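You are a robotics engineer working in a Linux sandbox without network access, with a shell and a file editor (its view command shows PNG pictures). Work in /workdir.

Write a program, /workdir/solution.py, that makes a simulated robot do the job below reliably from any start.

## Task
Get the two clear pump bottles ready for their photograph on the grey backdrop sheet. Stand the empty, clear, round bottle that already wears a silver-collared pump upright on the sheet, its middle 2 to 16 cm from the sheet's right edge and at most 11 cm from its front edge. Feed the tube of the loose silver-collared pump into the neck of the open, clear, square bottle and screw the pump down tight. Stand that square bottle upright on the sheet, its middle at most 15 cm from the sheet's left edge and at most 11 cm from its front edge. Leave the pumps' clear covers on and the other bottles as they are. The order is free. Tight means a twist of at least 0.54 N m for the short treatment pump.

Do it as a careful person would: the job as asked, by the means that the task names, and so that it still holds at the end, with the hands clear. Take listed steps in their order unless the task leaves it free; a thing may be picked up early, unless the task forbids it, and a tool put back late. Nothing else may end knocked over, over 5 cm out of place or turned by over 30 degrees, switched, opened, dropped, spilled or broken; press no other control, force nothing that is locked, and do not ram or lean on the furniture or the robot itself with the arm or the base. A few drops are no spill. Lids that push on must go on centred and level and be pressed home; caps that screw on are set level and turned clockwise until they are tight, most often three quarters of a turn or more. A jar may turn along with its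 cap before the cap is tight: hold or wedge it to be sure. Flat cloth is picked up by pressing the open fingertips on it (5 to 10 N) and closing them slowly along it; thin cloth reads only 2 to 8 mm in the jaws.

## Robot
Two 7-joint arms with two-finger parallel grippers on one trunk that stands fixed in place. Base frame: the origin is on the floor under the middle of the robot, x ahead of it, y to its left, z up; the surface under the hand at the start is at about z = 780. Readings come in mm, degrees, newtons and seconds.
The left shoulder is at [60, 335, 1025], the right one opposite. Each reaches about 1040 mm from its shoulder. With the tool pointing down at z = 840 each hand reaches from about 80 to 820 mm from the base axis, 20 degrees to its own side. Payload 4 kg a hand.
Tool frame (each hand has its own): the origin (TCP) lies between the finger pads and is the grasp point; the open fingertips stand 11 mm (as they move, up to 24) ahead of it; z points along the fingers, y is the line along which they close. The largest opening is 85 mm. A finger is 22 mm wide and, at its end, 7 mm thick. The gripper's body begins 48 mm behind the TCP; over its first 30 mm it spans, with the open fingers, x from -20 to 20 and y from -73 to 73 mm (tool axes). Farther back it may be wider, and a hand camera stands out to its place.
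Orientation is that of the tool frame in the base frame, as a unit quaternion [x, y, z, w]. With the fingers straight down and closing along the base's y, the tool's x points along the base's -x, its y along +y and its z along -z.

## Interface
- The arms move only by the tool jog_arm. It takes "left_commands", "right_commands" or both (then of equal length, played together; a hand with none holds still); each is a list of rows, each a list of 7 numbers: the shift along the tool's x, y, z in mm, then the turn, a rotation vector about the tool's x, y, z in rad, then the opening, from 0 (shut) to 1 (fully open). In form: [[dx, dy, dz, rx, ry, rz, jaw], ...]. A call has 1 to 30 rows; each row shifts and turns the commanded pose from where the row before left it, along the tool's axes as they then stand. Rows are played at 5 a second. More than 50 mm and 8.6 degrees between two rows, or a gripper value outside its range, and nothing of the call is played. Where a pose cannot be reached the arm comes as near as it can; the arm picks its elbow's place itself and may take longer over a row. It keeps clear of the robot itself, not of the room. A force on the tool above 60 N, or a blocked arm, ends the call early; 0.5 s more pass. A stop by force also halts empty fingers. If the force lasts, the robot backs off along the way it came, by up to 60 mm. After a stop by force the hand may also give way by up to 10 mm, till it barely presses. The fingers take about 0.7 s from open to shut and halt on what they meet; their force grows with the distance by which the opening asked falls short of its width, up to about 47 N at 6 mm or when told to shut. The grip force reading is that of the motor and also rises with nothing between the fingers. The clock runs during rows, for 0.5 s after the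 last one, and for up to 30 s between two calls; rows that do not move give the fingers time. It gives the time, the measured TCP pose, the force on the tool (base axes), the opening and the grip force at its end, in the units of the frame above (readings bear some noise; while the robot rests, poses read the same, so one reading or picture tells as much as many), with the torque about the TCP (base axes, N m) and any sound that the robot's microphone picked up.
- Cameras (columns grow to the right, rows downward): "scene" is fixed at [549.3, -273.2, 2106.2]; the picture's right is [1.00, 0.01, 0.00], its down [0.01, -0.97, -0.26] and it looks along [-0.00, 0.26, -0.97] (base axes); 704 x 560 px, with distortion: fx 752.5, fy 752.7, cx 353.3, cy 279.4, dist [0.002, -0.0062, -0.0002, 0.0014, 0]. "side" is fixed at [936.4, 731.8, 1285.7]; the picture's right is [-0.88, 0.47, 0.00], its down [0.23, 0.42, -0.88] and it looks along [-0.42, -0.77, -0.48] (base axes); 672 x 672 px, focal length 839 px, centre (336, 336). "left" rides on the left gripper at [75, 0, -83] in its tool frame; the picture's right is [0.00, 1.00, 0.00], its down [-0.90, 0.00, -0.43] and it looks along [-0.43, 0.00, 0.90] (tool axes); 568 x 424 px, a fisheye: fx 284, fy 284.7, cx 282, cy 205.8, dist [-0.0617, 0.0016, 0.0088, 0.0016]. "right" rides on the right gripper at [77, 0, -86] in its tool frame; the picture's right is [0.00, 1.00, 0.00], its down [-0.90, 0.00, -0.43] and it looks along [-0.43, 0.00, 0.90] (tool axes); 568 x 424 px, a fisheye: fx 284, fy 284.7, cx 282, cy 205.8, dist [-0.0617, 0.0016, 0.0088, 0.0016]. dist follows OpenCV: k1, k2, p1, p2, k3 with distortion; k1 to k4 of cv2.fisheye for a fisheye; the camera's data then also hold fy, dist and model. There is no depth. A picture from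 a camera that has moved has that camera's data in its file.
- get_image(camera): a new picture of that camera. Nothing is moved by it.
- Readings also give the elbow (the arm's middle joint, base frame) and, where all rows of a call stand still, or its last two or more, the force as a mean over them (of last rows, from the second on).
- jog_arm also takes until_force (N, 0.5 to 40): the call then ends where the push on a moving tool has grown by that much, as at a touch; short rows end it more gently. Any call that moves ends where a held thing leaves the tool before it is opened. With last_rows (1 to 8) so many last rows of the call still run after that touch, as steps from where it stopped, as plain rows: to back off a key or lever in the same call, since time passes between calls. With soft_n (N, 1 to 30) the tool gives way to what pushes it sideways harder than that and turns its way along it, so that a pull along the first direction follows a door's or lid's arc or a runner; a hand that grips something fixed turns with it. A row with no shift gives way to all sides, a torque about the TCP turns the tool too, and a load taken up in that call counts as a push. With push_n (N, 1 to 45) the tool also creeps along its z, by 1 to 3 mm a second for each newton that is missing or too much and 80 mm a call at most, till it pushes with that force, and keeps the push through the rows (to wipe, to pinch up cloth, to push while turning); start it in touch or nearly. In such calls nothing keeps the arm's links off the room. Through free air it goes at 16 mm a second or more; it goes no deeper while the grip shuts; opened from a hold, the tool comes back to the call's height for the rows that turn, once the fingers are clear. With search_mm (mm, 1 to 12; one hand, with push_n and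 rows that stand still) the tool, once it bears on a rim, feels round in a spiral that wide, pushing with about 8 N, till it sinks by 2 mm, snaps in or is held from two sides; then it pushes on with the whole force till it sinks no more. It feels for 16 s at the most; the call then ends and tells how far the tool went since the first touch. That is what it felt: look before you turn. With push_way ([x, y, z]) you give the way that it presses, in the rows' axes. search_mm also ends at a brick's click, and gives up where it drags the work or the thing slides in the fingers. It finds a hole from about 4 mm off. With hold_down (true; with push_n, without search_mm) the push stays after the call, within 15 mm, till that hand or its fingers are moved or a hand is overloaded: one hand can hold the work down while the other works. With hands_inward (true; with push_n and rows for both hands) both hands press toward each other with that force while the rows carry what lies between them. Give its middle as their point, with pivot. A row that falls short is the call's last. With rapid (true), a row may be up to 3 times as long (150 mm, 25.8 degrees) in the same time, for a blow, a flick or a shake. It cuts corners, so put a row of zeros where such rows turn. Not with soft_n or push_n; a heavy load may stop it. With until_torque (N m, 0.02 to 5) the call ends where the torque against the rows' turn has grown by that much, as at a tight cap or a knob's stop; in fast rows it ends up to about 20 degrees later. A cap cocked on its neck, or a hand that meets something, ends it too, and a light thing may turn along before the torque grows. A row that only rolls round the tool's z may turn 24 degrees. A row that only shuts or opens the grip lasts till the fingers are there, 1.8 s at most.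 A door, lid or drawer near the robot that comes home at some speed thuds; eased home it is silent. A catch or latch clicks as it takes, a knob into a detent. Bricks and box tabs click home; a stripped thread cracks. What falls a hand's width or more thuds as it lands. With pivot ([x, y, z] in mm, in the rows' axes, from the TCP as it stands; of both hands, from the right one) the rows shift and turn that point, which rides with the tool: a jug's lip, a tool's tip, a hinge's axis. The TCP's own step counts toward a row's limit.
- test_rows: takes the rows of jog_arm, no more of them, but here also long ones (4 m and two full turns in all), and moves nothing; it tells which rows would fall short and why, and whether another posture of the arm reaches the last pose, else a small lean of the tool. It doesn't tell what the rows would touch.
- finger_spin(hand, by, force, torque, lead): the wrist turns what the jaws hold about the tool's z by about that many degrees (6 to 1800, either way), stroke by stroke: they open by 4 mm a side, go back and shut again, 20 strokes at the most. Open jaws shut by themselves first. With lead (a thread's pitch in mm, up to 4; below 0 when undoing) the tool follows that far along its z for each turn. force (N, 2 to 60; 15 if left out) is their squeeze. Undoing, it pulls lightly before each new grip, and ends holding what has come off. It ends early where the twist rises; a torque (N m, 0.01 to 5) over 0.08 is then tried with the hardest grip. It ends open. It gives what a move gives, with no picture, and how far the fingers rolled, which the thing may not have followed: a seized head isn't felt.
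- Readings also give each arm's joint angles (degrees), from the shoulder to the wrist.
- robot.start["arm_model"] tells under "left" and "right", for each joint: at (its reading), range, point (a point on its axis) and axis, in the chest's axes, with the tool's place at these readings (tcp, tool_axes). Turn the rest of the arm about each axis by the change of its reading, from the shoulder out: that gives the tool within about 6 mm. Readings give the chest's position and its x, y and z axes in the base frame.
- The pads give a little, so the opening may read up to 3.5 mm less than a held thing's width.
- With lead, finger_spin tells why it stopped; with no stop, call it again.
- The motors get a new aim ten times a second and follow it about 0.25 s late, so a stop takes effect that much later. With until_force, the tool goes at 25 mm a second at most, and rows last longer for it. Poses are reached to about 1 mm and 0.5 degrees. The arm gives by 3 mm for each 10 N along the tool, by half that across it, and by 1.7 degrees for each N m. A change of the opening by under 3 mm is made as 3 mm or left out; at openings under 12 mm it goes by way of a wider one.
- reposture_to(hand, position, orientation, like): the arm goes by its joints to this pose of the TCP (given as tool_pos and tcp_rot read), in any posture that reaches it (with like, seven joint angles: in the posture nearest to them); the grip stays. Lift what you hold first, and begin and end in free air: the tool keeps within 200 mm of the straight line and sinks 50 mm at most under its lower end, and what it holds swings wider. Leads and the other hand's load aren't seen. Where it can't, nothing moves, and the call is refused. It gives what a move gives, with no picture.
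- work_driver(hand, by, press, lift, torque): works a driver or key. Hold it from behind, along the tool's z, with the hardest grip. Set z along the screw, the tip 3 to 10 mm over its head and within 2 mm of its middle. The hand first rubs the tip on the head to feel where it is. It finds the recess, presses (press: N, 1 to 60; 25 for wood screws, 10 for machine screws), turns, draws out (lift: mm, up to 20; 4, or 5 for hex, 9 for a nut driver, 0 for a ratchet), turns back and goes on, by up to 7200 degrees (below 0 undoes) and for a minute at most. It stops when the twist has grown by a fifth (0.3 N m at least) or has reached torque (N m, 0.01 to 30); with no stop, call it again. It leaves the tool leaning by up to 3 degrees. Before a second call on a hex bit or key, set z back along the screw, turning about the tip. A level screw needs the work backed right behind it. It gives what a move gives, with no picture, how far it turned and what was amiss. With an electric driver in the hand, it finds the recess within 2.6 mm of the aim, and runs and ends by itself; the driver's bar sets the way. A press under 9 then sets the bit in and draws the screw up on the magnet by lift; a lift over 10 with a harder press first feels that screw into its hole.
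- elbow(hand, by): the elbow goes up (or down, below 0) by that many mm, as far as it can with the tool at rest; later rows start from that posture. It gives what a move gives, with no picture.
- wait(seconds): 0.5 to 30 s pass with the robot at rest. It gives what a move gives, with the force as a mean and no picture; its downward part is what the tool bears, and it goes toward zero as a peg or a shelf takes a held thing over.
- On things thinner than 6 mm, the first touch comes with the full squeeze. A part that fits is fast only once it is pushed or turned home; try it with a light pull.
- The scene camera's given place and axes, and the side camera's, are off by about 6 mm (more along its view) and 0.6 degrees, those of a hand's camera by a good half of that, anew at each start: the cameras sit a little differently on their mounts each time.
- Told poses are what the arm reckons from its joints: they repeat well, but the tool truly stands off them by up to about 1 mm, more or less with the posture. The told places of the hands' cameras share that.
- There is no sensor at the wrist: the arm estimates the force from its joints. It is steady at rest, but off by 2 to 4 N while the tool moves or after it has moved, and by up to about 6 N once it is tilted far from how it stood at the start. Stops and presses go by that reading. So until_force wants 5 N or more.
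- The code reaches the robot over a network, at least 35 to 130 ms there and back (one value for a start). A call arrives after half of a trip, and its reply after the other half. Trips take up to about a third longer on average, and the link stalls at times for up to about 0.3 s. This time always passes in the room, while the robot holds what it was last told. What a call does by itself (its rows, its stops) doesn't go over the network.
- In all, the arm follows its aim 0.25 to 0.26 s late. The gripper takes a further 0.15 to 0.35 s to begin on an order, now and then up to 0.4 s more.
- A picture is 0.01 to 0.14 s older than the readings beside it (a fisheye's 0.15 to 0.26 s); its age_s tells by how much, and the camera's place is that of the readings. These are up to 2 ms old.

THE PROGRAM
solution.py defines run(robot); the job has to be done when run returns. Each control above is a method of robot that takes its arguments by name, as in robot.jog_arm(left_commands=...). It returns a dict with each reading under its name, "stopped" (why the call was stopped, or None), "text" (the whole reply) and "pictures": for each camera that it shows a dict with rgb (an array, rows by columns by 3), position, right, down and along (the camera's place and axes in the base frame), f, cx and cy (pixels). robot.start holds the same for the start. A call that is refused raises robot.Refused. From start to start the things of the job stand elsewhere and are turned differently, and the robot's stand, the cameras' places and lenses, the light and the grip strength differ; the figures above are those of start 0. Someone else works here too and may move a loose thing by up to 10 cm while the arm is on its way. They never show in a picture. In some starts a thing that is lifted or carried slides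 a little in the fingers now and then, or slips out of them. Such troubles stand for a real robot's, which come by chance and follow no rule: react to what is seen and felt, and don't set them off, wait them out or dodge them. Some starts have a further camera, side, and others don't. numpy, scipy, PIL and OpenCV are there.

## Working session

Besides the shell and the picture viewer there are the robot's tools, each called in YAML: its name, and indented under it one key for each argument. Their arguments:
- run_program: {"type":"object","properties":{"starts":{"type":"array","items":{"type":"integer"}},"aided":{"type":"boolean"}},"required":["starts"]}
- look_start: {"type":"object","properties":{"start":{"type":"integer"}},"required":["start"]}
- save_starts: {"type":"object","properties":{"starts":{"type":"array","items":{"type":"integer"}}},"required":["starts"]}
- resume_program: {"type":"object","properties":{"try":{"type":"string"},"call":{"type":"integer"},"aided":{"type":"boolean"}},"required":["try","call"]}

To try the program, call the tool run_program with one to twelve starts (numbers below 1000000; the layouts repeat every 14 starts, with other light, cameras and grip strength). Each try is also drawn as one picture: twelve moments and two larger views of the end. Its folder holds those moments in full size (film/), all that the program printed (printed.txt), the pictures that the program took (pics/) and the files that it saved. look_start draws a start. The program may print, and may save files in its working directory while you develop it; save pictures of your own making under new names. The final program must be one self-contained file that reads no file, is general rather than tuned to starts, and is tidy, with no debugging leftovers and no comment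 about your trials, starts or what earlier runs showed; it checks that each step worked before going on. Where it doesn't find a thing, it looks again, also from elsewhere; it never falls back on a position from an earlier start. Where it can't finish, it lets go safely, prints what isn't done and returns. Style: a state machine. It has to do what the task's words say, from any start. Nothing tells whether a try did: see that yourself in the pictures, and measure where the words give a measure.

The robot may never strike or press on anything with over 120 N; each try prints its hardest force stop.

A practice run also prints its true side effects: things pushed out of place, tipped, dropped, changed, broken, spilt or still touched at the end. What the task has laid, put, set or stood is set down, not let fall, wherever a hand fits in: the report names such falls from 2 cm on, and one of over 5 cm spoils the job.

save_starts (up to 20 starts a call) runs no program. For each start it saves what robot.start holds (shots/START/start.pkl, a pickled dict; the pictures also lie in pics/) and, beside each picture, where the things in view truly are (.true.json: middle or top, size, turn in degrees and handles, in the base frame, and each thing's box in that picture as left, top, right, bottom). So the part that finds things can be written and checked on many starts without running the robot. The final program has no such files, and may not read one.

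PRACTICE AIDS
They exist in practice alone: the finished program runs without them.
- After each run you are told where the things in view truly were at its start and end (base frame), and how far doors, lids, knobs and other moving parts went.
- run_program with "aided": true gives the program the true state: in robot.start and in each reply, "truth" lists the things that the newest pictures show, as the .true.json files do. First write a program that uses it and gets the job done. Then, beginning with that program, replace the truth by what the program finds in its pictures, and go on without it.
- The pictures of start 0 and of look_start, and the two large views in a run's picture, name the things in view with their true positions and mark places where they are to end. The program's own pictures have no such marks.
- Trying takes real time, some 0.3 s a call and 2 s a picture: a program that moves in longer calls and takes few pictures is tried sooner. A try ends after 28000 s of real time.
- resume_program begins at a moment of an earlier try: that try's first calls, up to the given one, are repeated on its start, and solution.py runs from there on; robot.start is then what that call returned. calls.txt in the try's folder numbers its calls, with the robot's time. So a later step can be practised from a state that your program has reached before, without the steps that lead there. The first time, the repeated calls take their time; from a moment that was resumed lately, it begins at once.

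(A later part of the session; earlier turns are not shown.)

```bash
cd /workdir/src; wc -l *.py; cat build.sh; cat d_job.py
```

```text
  133 a_head.py
   42 b2_find.py
  228 b3_pump.py
   80 b4_square.py
   88 b_view.py
  229 c_hand.py
  470 d_job.py
   48 data.py
    6 ed.py
   54 y_fault.py
   83 z_aid.py
 1461 total
cd /workdir/src; cat a_head.py b_view.py b2_find.py b3_pump.py b4_square.py c_hand.py d_job.py "$@" > ../solution.py; python3 -m py_compile ../solution.py
# --------------------------------------------------------------------------------------- job

HOLD_HEADING = -70.0    # of the left hand on the square bottle
FEED_HEADING = 30.0     # of the right hand on the pump
STAND_HEADING = 45.0    # inward, of a hand that stands a bottle on its own side
PICK_PITCH = 110.0      # what is picked up lying at this pitch stands upright at 90 less
PICK_HEIGHT = 27.0      # of the TCP over the table, with the fingertips just clear of it
JAW = 62.0              # the opening with which a hand comes to a thing


def lying_grasp(point, heading, pitch):
    """The pose whose fingers point through a low point and end just above the table."""
    rise = TABLE + PICK_HEIGHT - point[2]
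    return backed(Pose(point, heading, pitch), rise / math.sin(math.radians(pitch)))


def viewpoint(hand, thing, grasp):
    """A pose on the way to a grasp from which the camera sees all of the thing."""
    middle = thing.collar - 25 * thing.axis
    for pitch in range(int(min(grasp.pitch, 90)), 14, -5):
        sight = unit(way(grasp.heading) * math.tan(math.radians(82 - pitch)) - UP)
        pose = holding(middle - 200 * sight, hand.camera, grasp.heading, pitch)
        if hand.reaches(pose):
            return pose
    return backed(grasp, 62)


class Job:
    """The state machine: each state is a method that returns the next one. A state that finds
    that its step has not worked raises a Setback, which leads to `recover`."""

    MOST_SETBACKS = 14
    MOST_STATES = 100

    def __init__(self, robot):
        self.rig = Rig(robot)
        self.left, self.right = Hand(self.rig, 'left'), Hand(self.rig, 'right')
        self.sheet = None
        self.seen = {}          # the things as last seen, by kind
        self.known = {}         # the same, with those that the last survey missed
        self.clutter = np.zeros((0, 3))
        self.misses = 0         # of surveys; each sends the hands to other stations
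        self.kind = None        # what the present step is about
        self.neck = None        # of the square bottle while it is held for its pump
        self.backdrop = None    # the left camera's view of that, without the pump
        self.reseatings = 0
        self.screwed = False

    def run(self):
        state, setbacks = self.survey, 0
        for _ in range(self.MOST_STATES):
            try:
                state = state()
            except Setback as setback:
                print(f'{state.__name__}: {setback}')
                state, setbacks = self.recover, setbacks + 1
            if state is None:
                print('Both bottles stand ready on the sheet.')
                return
            if setbacks > self.MOST_SETBACKS:
                break
        self.give_up()

    # Looking and deciding

    def survey(self):
        views = self.overview()
        self.sheet = self.sheet or find_sheet(views)
        if self.sheet is None:
            self.misses += 1
            raise Setback('the sheet is not in sight')
        self.known.update(self.seen)
        self.seen = self.find_things(views)
        self.clutter = find_clutter(views, self.sheet, self.seen.values())
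        if not self.screwed:
            self.need(OPEN)
            return self.fetch_square if self.upright_grasp(self.need(PUMP)) else self.move_lying
        for kind in (SQUARE, ROUND):
            thing = self.need(kind)
            if not is_standing(thing):
                return self.stand_lying if self.upright_grasp(thing) else self.move_lying
            if not self.in_place(thing):
                return self.move_standing
        return None

    def overview(self):
        """A near and a far view of the table from each hand."""
        views = []
        for hand in sorted((self.left, self.right), key=lambda hand: hand.sign * hand.pos[1]):
            hand.go_home(self.misses)
        for hand in (self.left, self.right):
            views.append(hand.look())
            hand.move(hand.station(self.misses, 116.0))
            views.append(hand.look())
        return views

    def find_things(self, views):
        """The things of the job, by kind. The loose pump is told from the round bottle by its
        lack of walls, and the two finished bottles from each other by where they were."""
        def misfit(kind, thing):
            if thing is None:
                return 0.0
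            if not self.screwed:
                return (walls(views, thing) - 0.06) * (1 if kind == PUMP else -1)
            return apart(thing.collar, self.known[kind].collar) if kind in self.known else 150.0

        low = (self.sheet.front - 290, self.sheet.right - 90)
        high = (self.sheet.front + 240, self.sheet.left + 30)
        kinds = (SQUARE if self.screwed else PUMP, ROUND)
        expected = [settled(self.known[kind]) for kind in kinds if kind in self.known]
        pair = (find_pumps(views, low, high, expected) + [None] * 2)[:2]
        pair = min(pair, pair[::-1], key=lambda order: sum(map(misfit, kinds, order)))
        things = [best_view(views, resting(kind, thing.collar, thing.axis))[1]
                  for kind, thing in zip(kinds, pair) if thing]
        if not self.screwed:
            things += find_open(views, low, (self.sheet.front + 120, high[1]))
        return {thing.kind: thing for thing in things}

    def need(self, kind):
        if kind not in self.seen:
            self.misses += 1
            raise Setback(f'the {kind.name} is not in sight')
        self.kind = kind
        return self.seen[kind]

    def obstacles(self, but):
        return np.vstack([self.clutter, *(surface(thing) for kind, thing in self.seen.items() if kind != but)])

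    def headroom(self, kind, start, end, margin=35.0):
        """How far a thing must be lifted to pass over whatever is near its way."""
        points = self.obstacles(kind)
        near = apart(points[:, None], np.linspace(start, end, 40)).min(1) < margin
        return 12.0 + points[near, 2].max(initial=TABLE) - TABLE

    def work_spot(self):
        return np.array([np.clip(self.sheet.front - 100, 555, 575), 30.0, TABLE])

    def goal(self, kind):
        """Where a bottle's collar is to end: in the middle of its zone, if there is room."""
        y = self.sheet.left - 82 if kind == SQUARE else self.sheet.right + 87
        middle = np.array([self.sheet.front + 58, y, TABLE + kind.length])
        spots = middle + grid(span(24, 12), span(40, 10), [0])
        room = apart(spots[:, None], self.obstacles(kind)).min(1, initial=55)
        return spots[np.argmax(room - 0.1 * apart(spots, middle))]

    def in_place(self, thing):
        x, y, _ = thing.collar
        inward = self.sheet.left - y if thing.kind == SQUARE else y - self.sheet.right
        return is_standing(thing) and 24 < x - self.sheet.front < 98 and 32 < inward < 138

    # Plans for a grasp: each gives the hand and its pose, or None

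    def upright_grasp(self, thing):
        """A grasp on a lying thing with which it can be turned upright. The loose pump must also
        lie clear of the hand that will be holding the bottle."""
        hand, across = self.left if thing.kind == SQUARE else self.right, np.cross(thing.axis, UP)
        sweep = [thing.collar + along * thing.axis + aside * across
                 for along, aside in ((-110, 0), (-20, 72), (-20, -72), (160, 60), (160, -60))]
        if thing.kind == PUMP and max(point[1] for point in sweep) > self.work_spot()[1] - 40:
            return None
        pose = lying_grasp(grip_point(thing), hand.wound(heading_of(thing.axis)), PICK_PITCH)
        if hand.reaches(backed(pose, 62)) and hand.reaches(pose):
            return (hand, pose) if hand.fits(pose, JAW, self.obstacles(thing.kind)) else None
        return None

    def any_grasp(self, thing):
        """The steepest grasp on a lying thing that a hand has reach and room for."""
        obstacles = self.obstacles(thing.kind)
        for hand in (self.left, self.right) if thing.kind == SQUARE else (self.right, self.left):
            for pitch, turn in grid(range(90, 29, -5), (0, 180)):
                pose = lying_grasp(grip_point(thing), hand.wound(heading_of(thing.axis) + turn), pitch)
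                if hand.reaches(backed(pose, 62)) and hand.reaches(pose) and hand.fits(pose, JAW, obstacles):
                    return hand, pose
        return None

    def top_grasp(self, bottle):
        """A grasp from above on two faces of the open bottle."""
        for lean in sorted(span(40, 10), key=abs):
            pose = Pose(grip_point(bottle), nearest(bottle.yaw, -145, 90), 90 + lean)
            if self.left.reaches(backed(pose, 62)):
                return self.left, pose
        return None

    def collar_grasp(self, bottle):
        """A slanting grasp on the collar of a standing bottle, with which it can reach its goal."""
        hand = self.left if bottle.kind == SQUARE else self.right
        for pitch, heading in grid((45, 60, 30, 75), (45, 20, 70, 95)) * [1, -hand.sign]:
            pose = holding(bottle.collar + 4 * UP, 8 * UP, heading, pitch)
            rest = holding(self.goal(bottle.kind) + 4 * UP, 8 * UP, -STAND_HEADING * hand.sign, pitch)
            if all(map(hand.reaches, (backed(pose, 62), pose, rest))):
                if hand.fits(pose, JAW, self.obstacles(bottle.kind)):
                    return hand, pose
        return None

    # Taking and moving things

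    def take(self, kind, planner, gap=None):
        """Comes to a thing, looking until it is seen to stay put, and grips it; returns the hand."""
        def plan(thing, hand=None):
            if thing is None:
                raise Setback(f'the {kind.name} is not where it was')
            self.seen[kind] = thing
            found = planner(thing)
            if found is None or hand not in (None, found[0]):
                raise Setback(f'the {kind.name} cannot be taken as planned')
            return found

        hand, grasp = plan(self.seen[kind])
        for attempt in range(5):
            before = self.seen[kind]
            hand.travel(viewpoint(hand, before, grasp), jaw=JAW)
            thing = find_again(hand.look(), before)
            _, grasp = plan(thing, hand)
            if apart(before.collar, thing.collar) < 15 and before.axis @ thing.axis > 0.97:
                hand.move(backed(grasp, 62))
                closer = confirm(hand.look(), thing)
                if closer or attempt > 1:
                    _, grasp = plan(closer or thing, hand)
                    break
        else:
            raise Setback(f'the {kind.name} does not stay put')
        hand.move(backed(grasp, 36))
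        if hand.feel(grasp, force=8):
            raise Setback(f'something is in the way to the {kind.name}')
        hand.grasp(self.seen[kind], gap)
        return hand

    def carry(self, hand, rest):
        """Takes the load low over the table to a pose and sets it down there."""
        here = hand.pose
        lift = self.headroom(hand.load.kind, here.pos, rest.pos) * UP
        hand.move(shifted(here, lift), shifted(rest, lift), stride=22)
        hand.touch_down(rest)
        self.seen[hand.load.kind] = hand.held()
        hand.release(JAW)
        hand.move(hand.drawn_in(shifted(rest, 75 * UP)))

    def carry_square(self, spot):
        """Stands the open bottle on a spot, its faces square to the holding hand's heading."""
        hand = self.take(OPEN, self.top_grasp)
        self.carry(hand, Pose(spot + (OPEN.length + OPEN.grip) * UP, HOLD_HEADING - 90, hand.pose.pitch))

    def move_lying(self):
        """Lays a thing where its hand can take it the right way."""
        kind = self.kind
        if kind == PUMP and self.any_grasp(self.seen[kind]) is None:
            return self.make_room
        hand = self.take(kind, self.any_grasp)
        side, thing, choices = 1 if kind == SQUARE else -1, self.seen[kind], []
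        headings = (180, 140, 100) if kind == PUMP else (-20 * side, 180, -90 * side)
        for heading, x, y in grid(headings, (550, 490), (170, 230, 110, 290)):
            laid = resting(kind, np.array([x, side * y, 0]) - kind.grip * way(heading), way(heading))
            turned = hand.wound(hand.pose.heading + heading - heading_of(thing.axis))
            rest = lying_grasp(grip_point(laid), turned, hand.pose.pitch)
            room = apart(surface(laid)[:, None], self.obstacles(kind)).min(initial=99)
            if room > 25 and hand.reaches(rest) and hand.fits(rest, JAW, self.obstacles(kind)):
                choices.append((self.upright_grasp(laid) is not None, rest))
        if not choices:
            raise Setback(f'there is no room to lay the {kind.name}')
        self.carry(hand, max(choices, key=score_of)[1])
        return self.survey

    def make_room(self):
        """Takes the open bottle away from the pump."""
        y = self.seen[PUMP].collar[1]
        self.carry_square(np.array([self.work_spot()[0], y + (200 if y < 120 else -200), TABLE]))
        return self.survey

    # Joining the pump to the square bottle

    def fetch_square(self):
        self.carry_square(self.work_spot())
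        return self.hold_square

    def hold_square(self):
        """Grips the bottle from the side. With the grasp that brought it, that centres it both ways."""
        hand, foot, ahead = self.left, self.work_spot(), way(HOLD_HEADING)
        grasp = Pose(foot - 5 * ahead + 55 * UP, HOLD_HEADING, 10.0)
        hand.move(Pose(foot - 70 * ahead + 170 * UP, HOLD_HEADING, 60.0),
                  shifted(grasp, 15 * UP - 50 * ahead), jaw=70)
        fit, bottle = fit_open(hand.look(), foot, 9.0)
        if fit < 2.0 or abs((bottle.collar - foot) @ ahead) > 7:
            raise Setback('the square bottle has left the work spot')
        hand.move(grasp)
        hand.grasp(resting(OPEN, foot, UP))
        self.seen[OPEN] = hand.held()
        self.neck, self.backdrop = self.seen[OPEN].collar, hand.look()
        return self.fetch_pump

    def fetch_pump(self):
        hand = self.take(PUMP, self.upright_grasp)
        hand.move(shifted(hand.pose, 60 * UP), hand.upright(self.neck + [0, -110, 130], FEED_HEADING + 20))
        return self.feed_tube

    def feed_tube(self):
        """Brings the tip of the bent tube over the neck by sight, and lowers it into the bottle."""
        hand, tip = self.right, -PUMP.length * UP       # the tube's tip, from the collar
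        for height in (16, 6, 6, 6, 6):
            aim = self.neck + height * UP
            hand.move(hand.upright(aim - tip, FEED_HEADING))
            seen = find_tip(self.left.look(), self.backdrop, hand.look(), aim)
            if seen is None:
                raise Setback('the tip of the tube is not in sight')
            tip = tip + np.minimum(seen - aim, [np.inf, np.inf, 2.5])
            if height < 10 and apart(seen, aim) < 2.5 and seen[2] < aim[2] + 4:
                break
        hand.move(hand.upright(aim - tip, FEED_HEADING))
        if hand.feel(hand.upright(self.neck - 14 * UP - tip, FEED_HEADING),
                     hand.upright(self.neck + (17 - PUMP.length - tip[2]) * UP, FEED_HEADING)):
            raise Setback('the tube did not go into the neck')
        return self.seat_pump

    def seat_pump(self):
        """Levels and centres the collar as its tube tells, and feels it onto the neck."""
        hand = self.right
        fit, pump = fit_tube(self.left.look(), hand.held(), way(FEED_HEADING))
        if fit < 0.35:
            raise Setback('the tube is not seen in the bottle')
        hand.note(pump)
        hand.move(hand.upright(np.array([*self.neck[:2], pump.collar[2]]), FEED_HEADING))
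        self.press_pump()
        hand.move(backed(hand.pose, 50),
                  Pose(self.neck + 85 * UP - 50 * way(FEED_HEADING), FEED_HEADING + 30, 60.0),
                  Pose(self.neck + 75 * UP, FEED_HEADING + 90, 90.0))
        return self.screw

    def press_pump(self):
        self.right.jog([[0] * 6] * 3, push_n=8, search_mm=4, push_way=(-UP @ self.right.axes).tolist())
        self.right.release(50)

    def collar_height(self):
        """How far the collar's middle is above the neck's rim: about 10 when it rests on the rim,
        0 when it is seated and -5 when it is tight. None if it is not seen there."""
        fit, height = fit_collar(self.left.look(), self.neck, HOLD_HEADING)
        return height if fit > 1.05 else None

    def tube_is_in(self):
        fit, _ = fit_tube(self.left.look(), Thing(PUMP, self.neck + 5 * UP, UP), way(HOLD_HEADING + 90))
        return fit > 0.35

    def grip_collar(self, height, heading):
        """Takes the collar on the neck from above, reaching down past the cover."""
        hand = self.right
        hand.travel(Pose(self.neck + 75 * UP, heading, 90.0), jaw=JAW)
        if hand.feel(Pose(self.neck + (height + 16.5) * UP, heading, 90.0), force=8):
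            raise Setback('something is in the way to the collar')
        hand.shut(PUMP.gap, 'collar')

    def leave_collar(self):
        self.right.release(50)
        self.right.move(Pose(self.neck + 75 * UP, self.right.pose.heading, 90.0))

    def spin(self, by, **options):
        reply = self.rig.call('finger_spin', hand='right', by=by, force=25, lead=math.copysign(3.2, by), **options)
        self.right.turned = self.right.pose.heading
        return reply['stopped'] or ''

    def screw(self):
        before = self.collar_height()
        if before is None or before > 2.5:
            return self.reseat
        self.grip_collar(before, FEED_HEADING + 90)
        tight = 'torque asked' in (self.spin(1080, torque=0.7) or self.spin(720, torque=0.7))
        self.leave_collar()
        after = self.collar_height()
        if after is None or after > max(before - 2.5, -3.2):
            return self.unscrew
        if not tight:
            raise Setback('the pump did not come tight')
        self.screwed = True
        self.seen[SQUARE] = resting(SQUARE, self.seen.pop(OPEN).collar, UP)
        del self.seen[PUMP]
        self.left.note(self.seen[SQUARE])
        self.right.move(Pose(self.neck + [-60, -200, 135], 20.0, 90.0))
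        self.neck = None
        return self.stand_square

    def unscrew(self):
        """Frees a pump that has not gone down its thread."""
        self.grip_collar(self.collar_height() or 0.0, FEED_HEADING)
        self.spin(-540)
        self.leave_collar()
        return self.reseat

    def reseat(self):
        """Levels a cocked collar by gripping it, each time another way, and feels it onto the neck."""
        if not self.tube_is_in():
            raise Setback('the pump is not on the bottle')
        self.reseatings += 1
        self.grip_collar(11.0, FEED_HEADING + (20, 90)[self.reseatings % 2])
        self.right.move(shifted(self.right.pose, 3 * UP))
        self.press_pump()
        self.leave_collar()
        return self.screw

    # Standing the bottles

    def stand_square(self):
        hand, goal, collar = self.left, self.goal(SQUARE), self.left.held().collar
        corner = np.array([min(collar[0], self.sheet.front - 40), goal[1] - 20, goal[2]])
        lift = max(self.headroom(SQUARE, collar, corner), self.headroom(SQUARE, corner, goal)) * UP
        hand.move(shifted(hand.pose, lift), hand.upright(corner + lift, -55.0),
                  hand.upright(goal + lift, -STAND_HEADING), stride=22)
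        self.stand(hand, goal)
        return self.survey

    def stand_lying(self):
        hand = self.take(self.kind, self.upright_grasp)
        goal, heading = self.goal(self.kind), -STAND_HEADING * hand.sign
        lift = (18 + self.headroom(self.kind, hand.pos, goal)) * UP
        hand.move(shifted(hand.pose, lift + 30 * UP), hand.upright(goal + lift - 40 * way(heading), heading),
                  hand.upright(goal + lift, heading))
        self.stand(hand, goal)
        return self.survey

    def move_standing(self):
        hand, goal = self.take(self.kind, self.collar_grasp, PUMP.gap), self.goal(self.kind)
        lift = self.headroom(self.kind, hand.pos, goal) * UP
        hand.move(shifted(hand.pose, lift), hand.upright(goal + lift, -STAND_HEADING * hand.sign), stride=22)
        self.stand(hand, goal)
        return self.survey

    def stand(self, hand, goal):
        """Sets a bottle down, and lets it go once the other hand has seen that it is upright."""
        other, heading = self.right if hand is self.left else self.left, hand.pose.heading
        facing = heading + 90 * hand.sign
        lookout = holding(on_table(goal) - 260 * way(facing) + 320 * UP, other.camera, facing, 30.0)
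        for tries_left in (2, 1, 0):
            hand.touch_down(hand.upright(goal, heading))
            hand.origin = hand.pose
            hand.note(settled(hand.held()))
            other.move(lookout)
            fit, bottle = fit_upright(other.look(), hand.held(), facing)
            if not tries_left or fit < 3.0 or bottle.axis[2] > math.cos(math.radians(3.0)):
                break
            hand.note(bottle)
            hand.move(shifted(hand.pose, 14 * UP), hand.upright(goal + 14 * UP, heading))
        self.seen[hand.load.kind] = hand.held()
        hand.release(70)
        hand.move(shifted(hand.pose, 15 * UP - 70 * way(heading)))

    # Setbacks

    def recover(self):
        """Lets things come to rest and empties the hands, unless the pump is already on the bottle."""
        self.rig.call('wait', seconds=1.5)
        self.right.put_back()
        self.right.go_home()
        if self.neck is not None and self.left.load and self.tube_is_in():
            return self.screw
        self.left.put_back()
        self.neck = None
        return self.survey

    def give_up(self):
        for hand in (self.right, self.left):
            try:
                hand.put_back()
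                hand.go_home()
            except Setback as setback:
                print(f'give_up: {setback}')
        if not self.screwed:
            print('Not done: the pump is not screwed tight onto the square bottle.')
        for kind in (SQUARE, ROUND):
            if kind not in self.seen or not self.in_place(self.seen[kind]):
                print(f'Not done: the {kind.name} was not seen standing in its place.')


def run(robot):
    Job(robot).run()
```

```bash
cd /workdir/src; cat a_head.py b_view.py b4_square.py
```

```text
"""Ready two clear pump bottles for their photograph.

The left hand holds the square bottle while the right one feeds the pump's tube into its neck and
screws the pump down; then both bottles are stood on the backdrop sheet. A state machine leads
through the steps. Its hub is a survey of the table with the hands' cameras, which finds the
things, checks what has been done and picks the next step.

Lengths are in mm and angles in degrees, in the base frame unless said otherwise.
"""
import math
from collections import namedtuple

import cv2
import numpy as np
from scipy import ndimage
from scipy.spatial.transform import Rotation

UP = np.array([0.0, 0.0, 1.0])
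TABLE = 780.0

# Along its axis a thing is measured from its collar: the middle of the pump's silver collar, or
# the rim of an open neck. It ends `length` below that and is gripped at `grip`, where the jaws
# read `gap`. When it lies, its axis is `radius` above the table.
Kind = namedtuple('Kind', 'name radius length grip gap')
PUMP = Kind('loose pump', 13.5, 103.0, 2.0, 26.7)
OPEN = Kind('open square bottle', 18.0, 116.0, -28.0, 36.5)
SQUARE = Kind('square bottle', 18.0, 110.7, -47.0, 36.5)
ROUND = Kind('round bottle', 19.0, 119.8, -47.0, 35.4)
UNKNOWN = Kind('thing with a pump', 16.0, 115.0, 0.0, 0.0)
COVER_TOP = 37.3

Thing = namedtuple('Thing', 'kind collar axis yaw', defaults=[0.0])     # the axis points to the top
Sheet = namedtuple('Sheet', 'front left right')
Pose = namedtuple('Pose', 'pos heading pitch')                          # of a tool; see tool_axes


class Setback(Exception):
    """A step did not work out."""


# ---------------------------------------------------------------------------------- geometry

def way(heading):
    """The level unit vector (or vectors) of a heading."""
    angle = np.radians(heading)
    return np.stack([np.cos(angle), np.sin(angle), np.zeros_like(angle)], -1)


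def heading_of(vector):
    return math.degrees(math.atan2(vector[1], vector[0]))


def nearest(angle, to, period=360.0):
    """The angle, changed by whole periods to come nearest to another."""
    return angle - period * round((angle - to) / period)


def unit(vectors):
    return vectors / (np.linalg.norm(vectors, axis=-1, keepdims=True) + 1e-9)


def apart(a, b):
    """The distance between points as seen from above."""
    return np.linalg.norm((np.asarray(a) - b)[..., :2], axis=-1)


def on_table(point):
    return np.array([point[0], point[1], TABLE])


def span(reach, step):
    return np.arange(-reach, reach + 1e-6, step)


def grid(*axes):
    """Every combination of the axes' values, one to a row."""
    return np.stack(np.meshgrid(*axes, indexing='ij'), -1).reshape(-1, len(axes))


def tool_axes(heading, pitch):
    """A tool's x, y and z as columns. The fingers point along the heading, pitched down
    (90: straight down), and close level; the camera is above them or on the heading's side."""
    sin, cos = math.sin(math.radians(pitch)), math.cos(math.radians(pitch))
    x, z = way(heading) * sin + UP * cos, way(heading) * cos - UP * sin
    return np.column_stack([x, np.cross(z, x), z])


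def shifted(pose, by):
    return pose._replace(pos=pose.pos + by)


def backed(pose, distance):
    """The pose drawn back along its fingers."""
    return shifted(pose, -distance * tool_axes(pose.heading, pose.pitch)[:, 2])


def holding(point, offset, heading, pitch):
    """The pose in which the tool's point `offset` is at `point`."""
    return Pose(point - tool_axes(heading, pitch) @ offset, heading, pitch)


def is_standing(thing):
    return thing.axis[2] > 0.7


def grip_point(thing):
    return thing.collar + thing.kind.grip * thing.axis


def resting(kind, place, axis, yaw=0.0):
    """A thing that lies or stands on the table with its collar over a place."""
    height = kind.length if axis[2] > 0.7 else kind.radius
    return Thing(kind, on_table(place) + height * UP, axis, yaw)


def settled(thing):
    """A thing as it lies or stands on the table once it is let go."""
    axis = UP if is_standing(thing) else unit(thing.axis * [1, 1, 0])
    return resting(thing.kind, thing.collar, axis, thing.yaw)


def surface(thing):
    """Points all over a thing."""
    kind = thing.kind
    top = 0.0 if kind == OPEN else COVER_TOP
    along, angle = grid(np.linspace(top, -kind.length, 15), span(np.pi, np.pi / 6)).T
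    radius = np.where((along < -15) & (kind == PUMP), 3.0, kind.radius)
    radius *= 1.25 if kind in (OPEN, SQUARE) and is_standing(thing) else 1.0
    across = unit(np.cross(thing.axis, [0.01, 0.0, 1.0]))
    return (thing.collar + np.outer(along, thing.axis) + np.outer(radius * np.cos(angle), across)
            + np.outer(radius * np.sin(angle), np.cross(thing.axis, across)))


# ---------------------------------------------------------------------------------- pictures

class View:
    """A picture from a hand's fisheye camera, which stood at `pos`."""

    def __init__(self, picture, pos):
        self.rgb = np.asarray(picture['rgb'], np.float32)
        self.pos = np.asarray(pos)
        self.axes = np.column_stack([picture['right'], picture['down'], picture['along']])
        self.focal = np.array([picture['f'], picture['fy']])
        self.centre = np.array([picture['cx'], picture['cy']])
        self.distortion = [*picture['dist'][::-1], 1.0]
        self.white = np.log(cv2.GaussianBlur(self.rgb.min(2), (0, 0), 0.7) + 20)

    def project(self, points):
        """The columns and rows of points."""
        local = (points - self.pos) @ self.axes
        radius = np.hypot(local[..., 0], local[..., 1]) + 1e-9
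        angle = np.arctan2(radius, local[..., 2])
        scale = angle * np.polyval(self.distortion, angle ** 2) / radius
        return local[..., :2] * scale[..., None] * self.focal + self.centre

    def shows(self, points):
        """Whether points are in the picture and clear of the hand's own fingers."""
        pixels = self.project(points)
        offsets = pixels - self.centre
        return (pixels[..., 1] > 2) & (offsets[..., 1] < 30) & (np.linalg.norm(offsets, axis=-1) < 270)

    def read(self, pixels, layer=None):
        """A layer's values (by default the whiteness) at columns and rows."""
        return ndimage.map_coordinates(self.white if layer is None else layer,
                                       [pixels[..., 1], pixels[..., 0]], order=1, mode='nearest')

    def at(self, points, layer=None):
        return self.read(self.project(points), layer)


def score_of(fit):
    """A fit is a pair: its score, and what was fitted."""
    return fit[0]


def climb(score, start, *stages):
    """The best fit of parameters, by ever finer grids of one (reach, step) per parameter."""
    for stage in stages:
        trials = start + grid(*[span(reach, step) for reach, step in stage])
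        scores = np.concatenate([score(part) for part in np.array_split(trials, 1 + len(trials) // 4000)])
        start = trials[scores.argmax()]
    return scores.max(), start


def chart(xs, ys, height=0.0):
    """The points of a level grid, by x and y."""
    return grid(xs, ys, [TABLE + height]).reshape(len(xs), len(ys), 3)


def pooled(views, points, measure):
    """A measure's mean over the views that show each point, the near ones counting most."""
    weights = [view.shows(points) / np.sum((points - view.pos) ** 2, -1) ** 2 for view in views]
    return sum(weight * measure(view) for view, weight in zip(views, weights)) / (sum(weights) + 1e-30)


def peaks(points, heights, count):
    """The points of a chart where it has its highest peaks."""
    tops = (heights == ndimage.maximum_filter(heights, 5)) & (heights > 0)
    return points[tops][np.argsort(-heights[tops])[:count]]


def camera_mount(picture, pos, axes):
    """Where a hand's camera truly sits in the tool frame, from the light edges of the open pads."""
    view, points, inward = View(picture, picture['position']), [], []
    for side in (-1, 1):
        for z in np.linspace(-20, 7, 10):
            points += [[11, side * 44.2, z], [11, side * 49.75, z]]
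            inward += [[0, side, 0], [0, -side, 0]]
        for y in np.linspace(45.5, 48.5, 6):
            points.append([11, side * y, 8.9])
            inward.append([0, 0, -1.5])

    def contrast(shifts, width):
        edges, step = np.array(points) - shifts[:, None], width * np.array(inward)
        return (view.at(pos + (edges + step) @ axes.T) - view.at(pos + (edges - step) @ axes.T)).mean(1)

    _, rough = climb(lambda shifts: contrast(shifts, 1.4), np.zeros(3), [(14, 1.4)] * 3)
    _, shift = climb(lambda shifts: contrast(shifts, 0.6), rough, [(1.5, 0.3)] * 3, [(0.3, 0.1)] * 3)
    return (view.pos - pos) @ axes + shift


# ---------------------------------------------------------------- finding the open square bottle

def line_fit(view, points, tangents):
    """How well faint light lines in a picture follow curves, given as rows of points."""
    pixels = view.project(points)
    along = 1.5 * unit(view.project(points + tangents) - pixels)
    middle = view.read(pixels)

    def features(step):
        before, after = view.read(pixels - step), view.read(pixels + step)
        ridge = middle - (before + after) / 2
        return np.tanh(ridge / 0.02), np.tanh(np.hypot(ridge, (after - before) / 2) / 0.04)

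    (ridge, edge), (_, grain) = features(along[..., ::-1] * [1, -1]), features(along)
    return (0.5 * ridge + edge - grain).mean(-1)


def square_lines(view, trials):
    """How well the rim, flange, shoulder, foot and sides of the bottle fit at places (x, y, yaw)."""
    feet = trials[:, None] * [1, 1, 0] + TABLE * UP
    angles = np.arange(0.0, 360.0, 15.0)
    score = sum(weight * line_fit(view, feet + radius * way(angles) + height * UP, way(angles + 90))
                for weight, radius, height in ((1.5, 9.8, 115.5), (1.0, 11.4, 97.5)))
    faces = trials[:, 2:] + np.repeat([0.0, 90.0, 180.0, 270.0], 5)
    offsets = np.tile(span(11, 5.5), 4)[:, None] * way(faces + 90)
    score += sum(line_fit(view, feet + half * way(faces) + offsets + height * UP, way(faces + 90))
                 for half, height in ((15.3, 92.5), (16.5, 1.0)))
    across, sides = unit(np.cross(feet - view.pos, UP)), way(trials[:, 2:] + [0.0, 90.0])
    corner = 6 * across + 12 * (np.sign(np.sum(sides * across, 2))[..., None] * sides).sum(1, keepdims=True)
    heights = np.linspace(8, 84, 12)[:, None] * UP
    return score + line_fit(view, np.hstack([feet + corner + heights, feet - corner + heights]), UP)


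def fit_open(view, place, reach=6.0):
    """The best fit of the open bottle near a place."""
    fit, best = climb(lambda trials: square_lines(view, trials), place * [1, 1, 0],
                      [(reach, 1.5), (reach, 1.5), (37.5, 15)], [(1, 0.5), (1, 0.5), (42, 6)],
                      [(0.5, 0.5), (0.5, 0.5), (4, 2)])
    return fit, resting(OPEN, best, UP, best[2])


def find_open(views, low, high):
    """The open square bottle, if it stands between two corners."""
    points = chart(np.arange(low[0], high[0], 1.5), np.arange(low[1], high[1], 1.5), OPEN.length)
    ring = np.exp(-((np.hypot(span(15, 1.5)[:, None], span(15, 1.5)) - 9.8) / 1.5) ** 2)
    guesses = []
    for view in views:
        lines = np.tanh((view.white - cv2.GaussianBlur(view.white, (0, 0), 2.5)) / 0.04)
        for rim in peaks(points, cv2.filter2D(view.at(points, lines), -1, ring) * view.shows(points), 40):
            fit, _ = climb(lambda trials: square_lines(view, trials), rim * [1, 1, 0],
                           [(1.5, 1.5), (1.5, 1.5), (37.5, 15)])
            guesses.append((fit, rim))
    fits = []
    for _, rim in sorted(guesses, key=score_of)[-8:]:
        each = [fit_open(view, rim) for view in views if view.shows(rim)]
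        fit, bottle = max(each, key=score_of)
        fits.append(((fit + np.mean([*map(score_of, each)])) / 2, bottle))
    return [bottle for fit, bottle in sorted(fits, key=score_of)[-1:] if fit > 2.0]


def find_again(view, thing):
    """The thing, if a close view shows it still lying or standing near where it was."""
    low, high = thing.collar - 130, thing.collar + 130
    if thing.kind == OPEN:
        return next(iter(find_open([view], low, high)), None)
    others = find_pumps([view], low, high, [thing])
    for other in sorted(others, key=lambda other: apart(other.collar, thing.collar)):
        if is_standing(other) == is_standing(thing) and (walls([view], other) < 0.06) == (thing.kind == PUMP):
            return fit_resting(view, resting(thing.kind, other.collar, other.axis))[1]
    return None


def confirm(view, thing):
    """The thing, if a last look before the grasp shows it where it was."""
    if thing.kind == OPEN:
        fit, bottle = fit_open(view, thing.collar, 4.5)
        return bottle if fit > 1.9 else None
    return thing if score_of(fit_resting(view, thing)) > 3.3 else None
```

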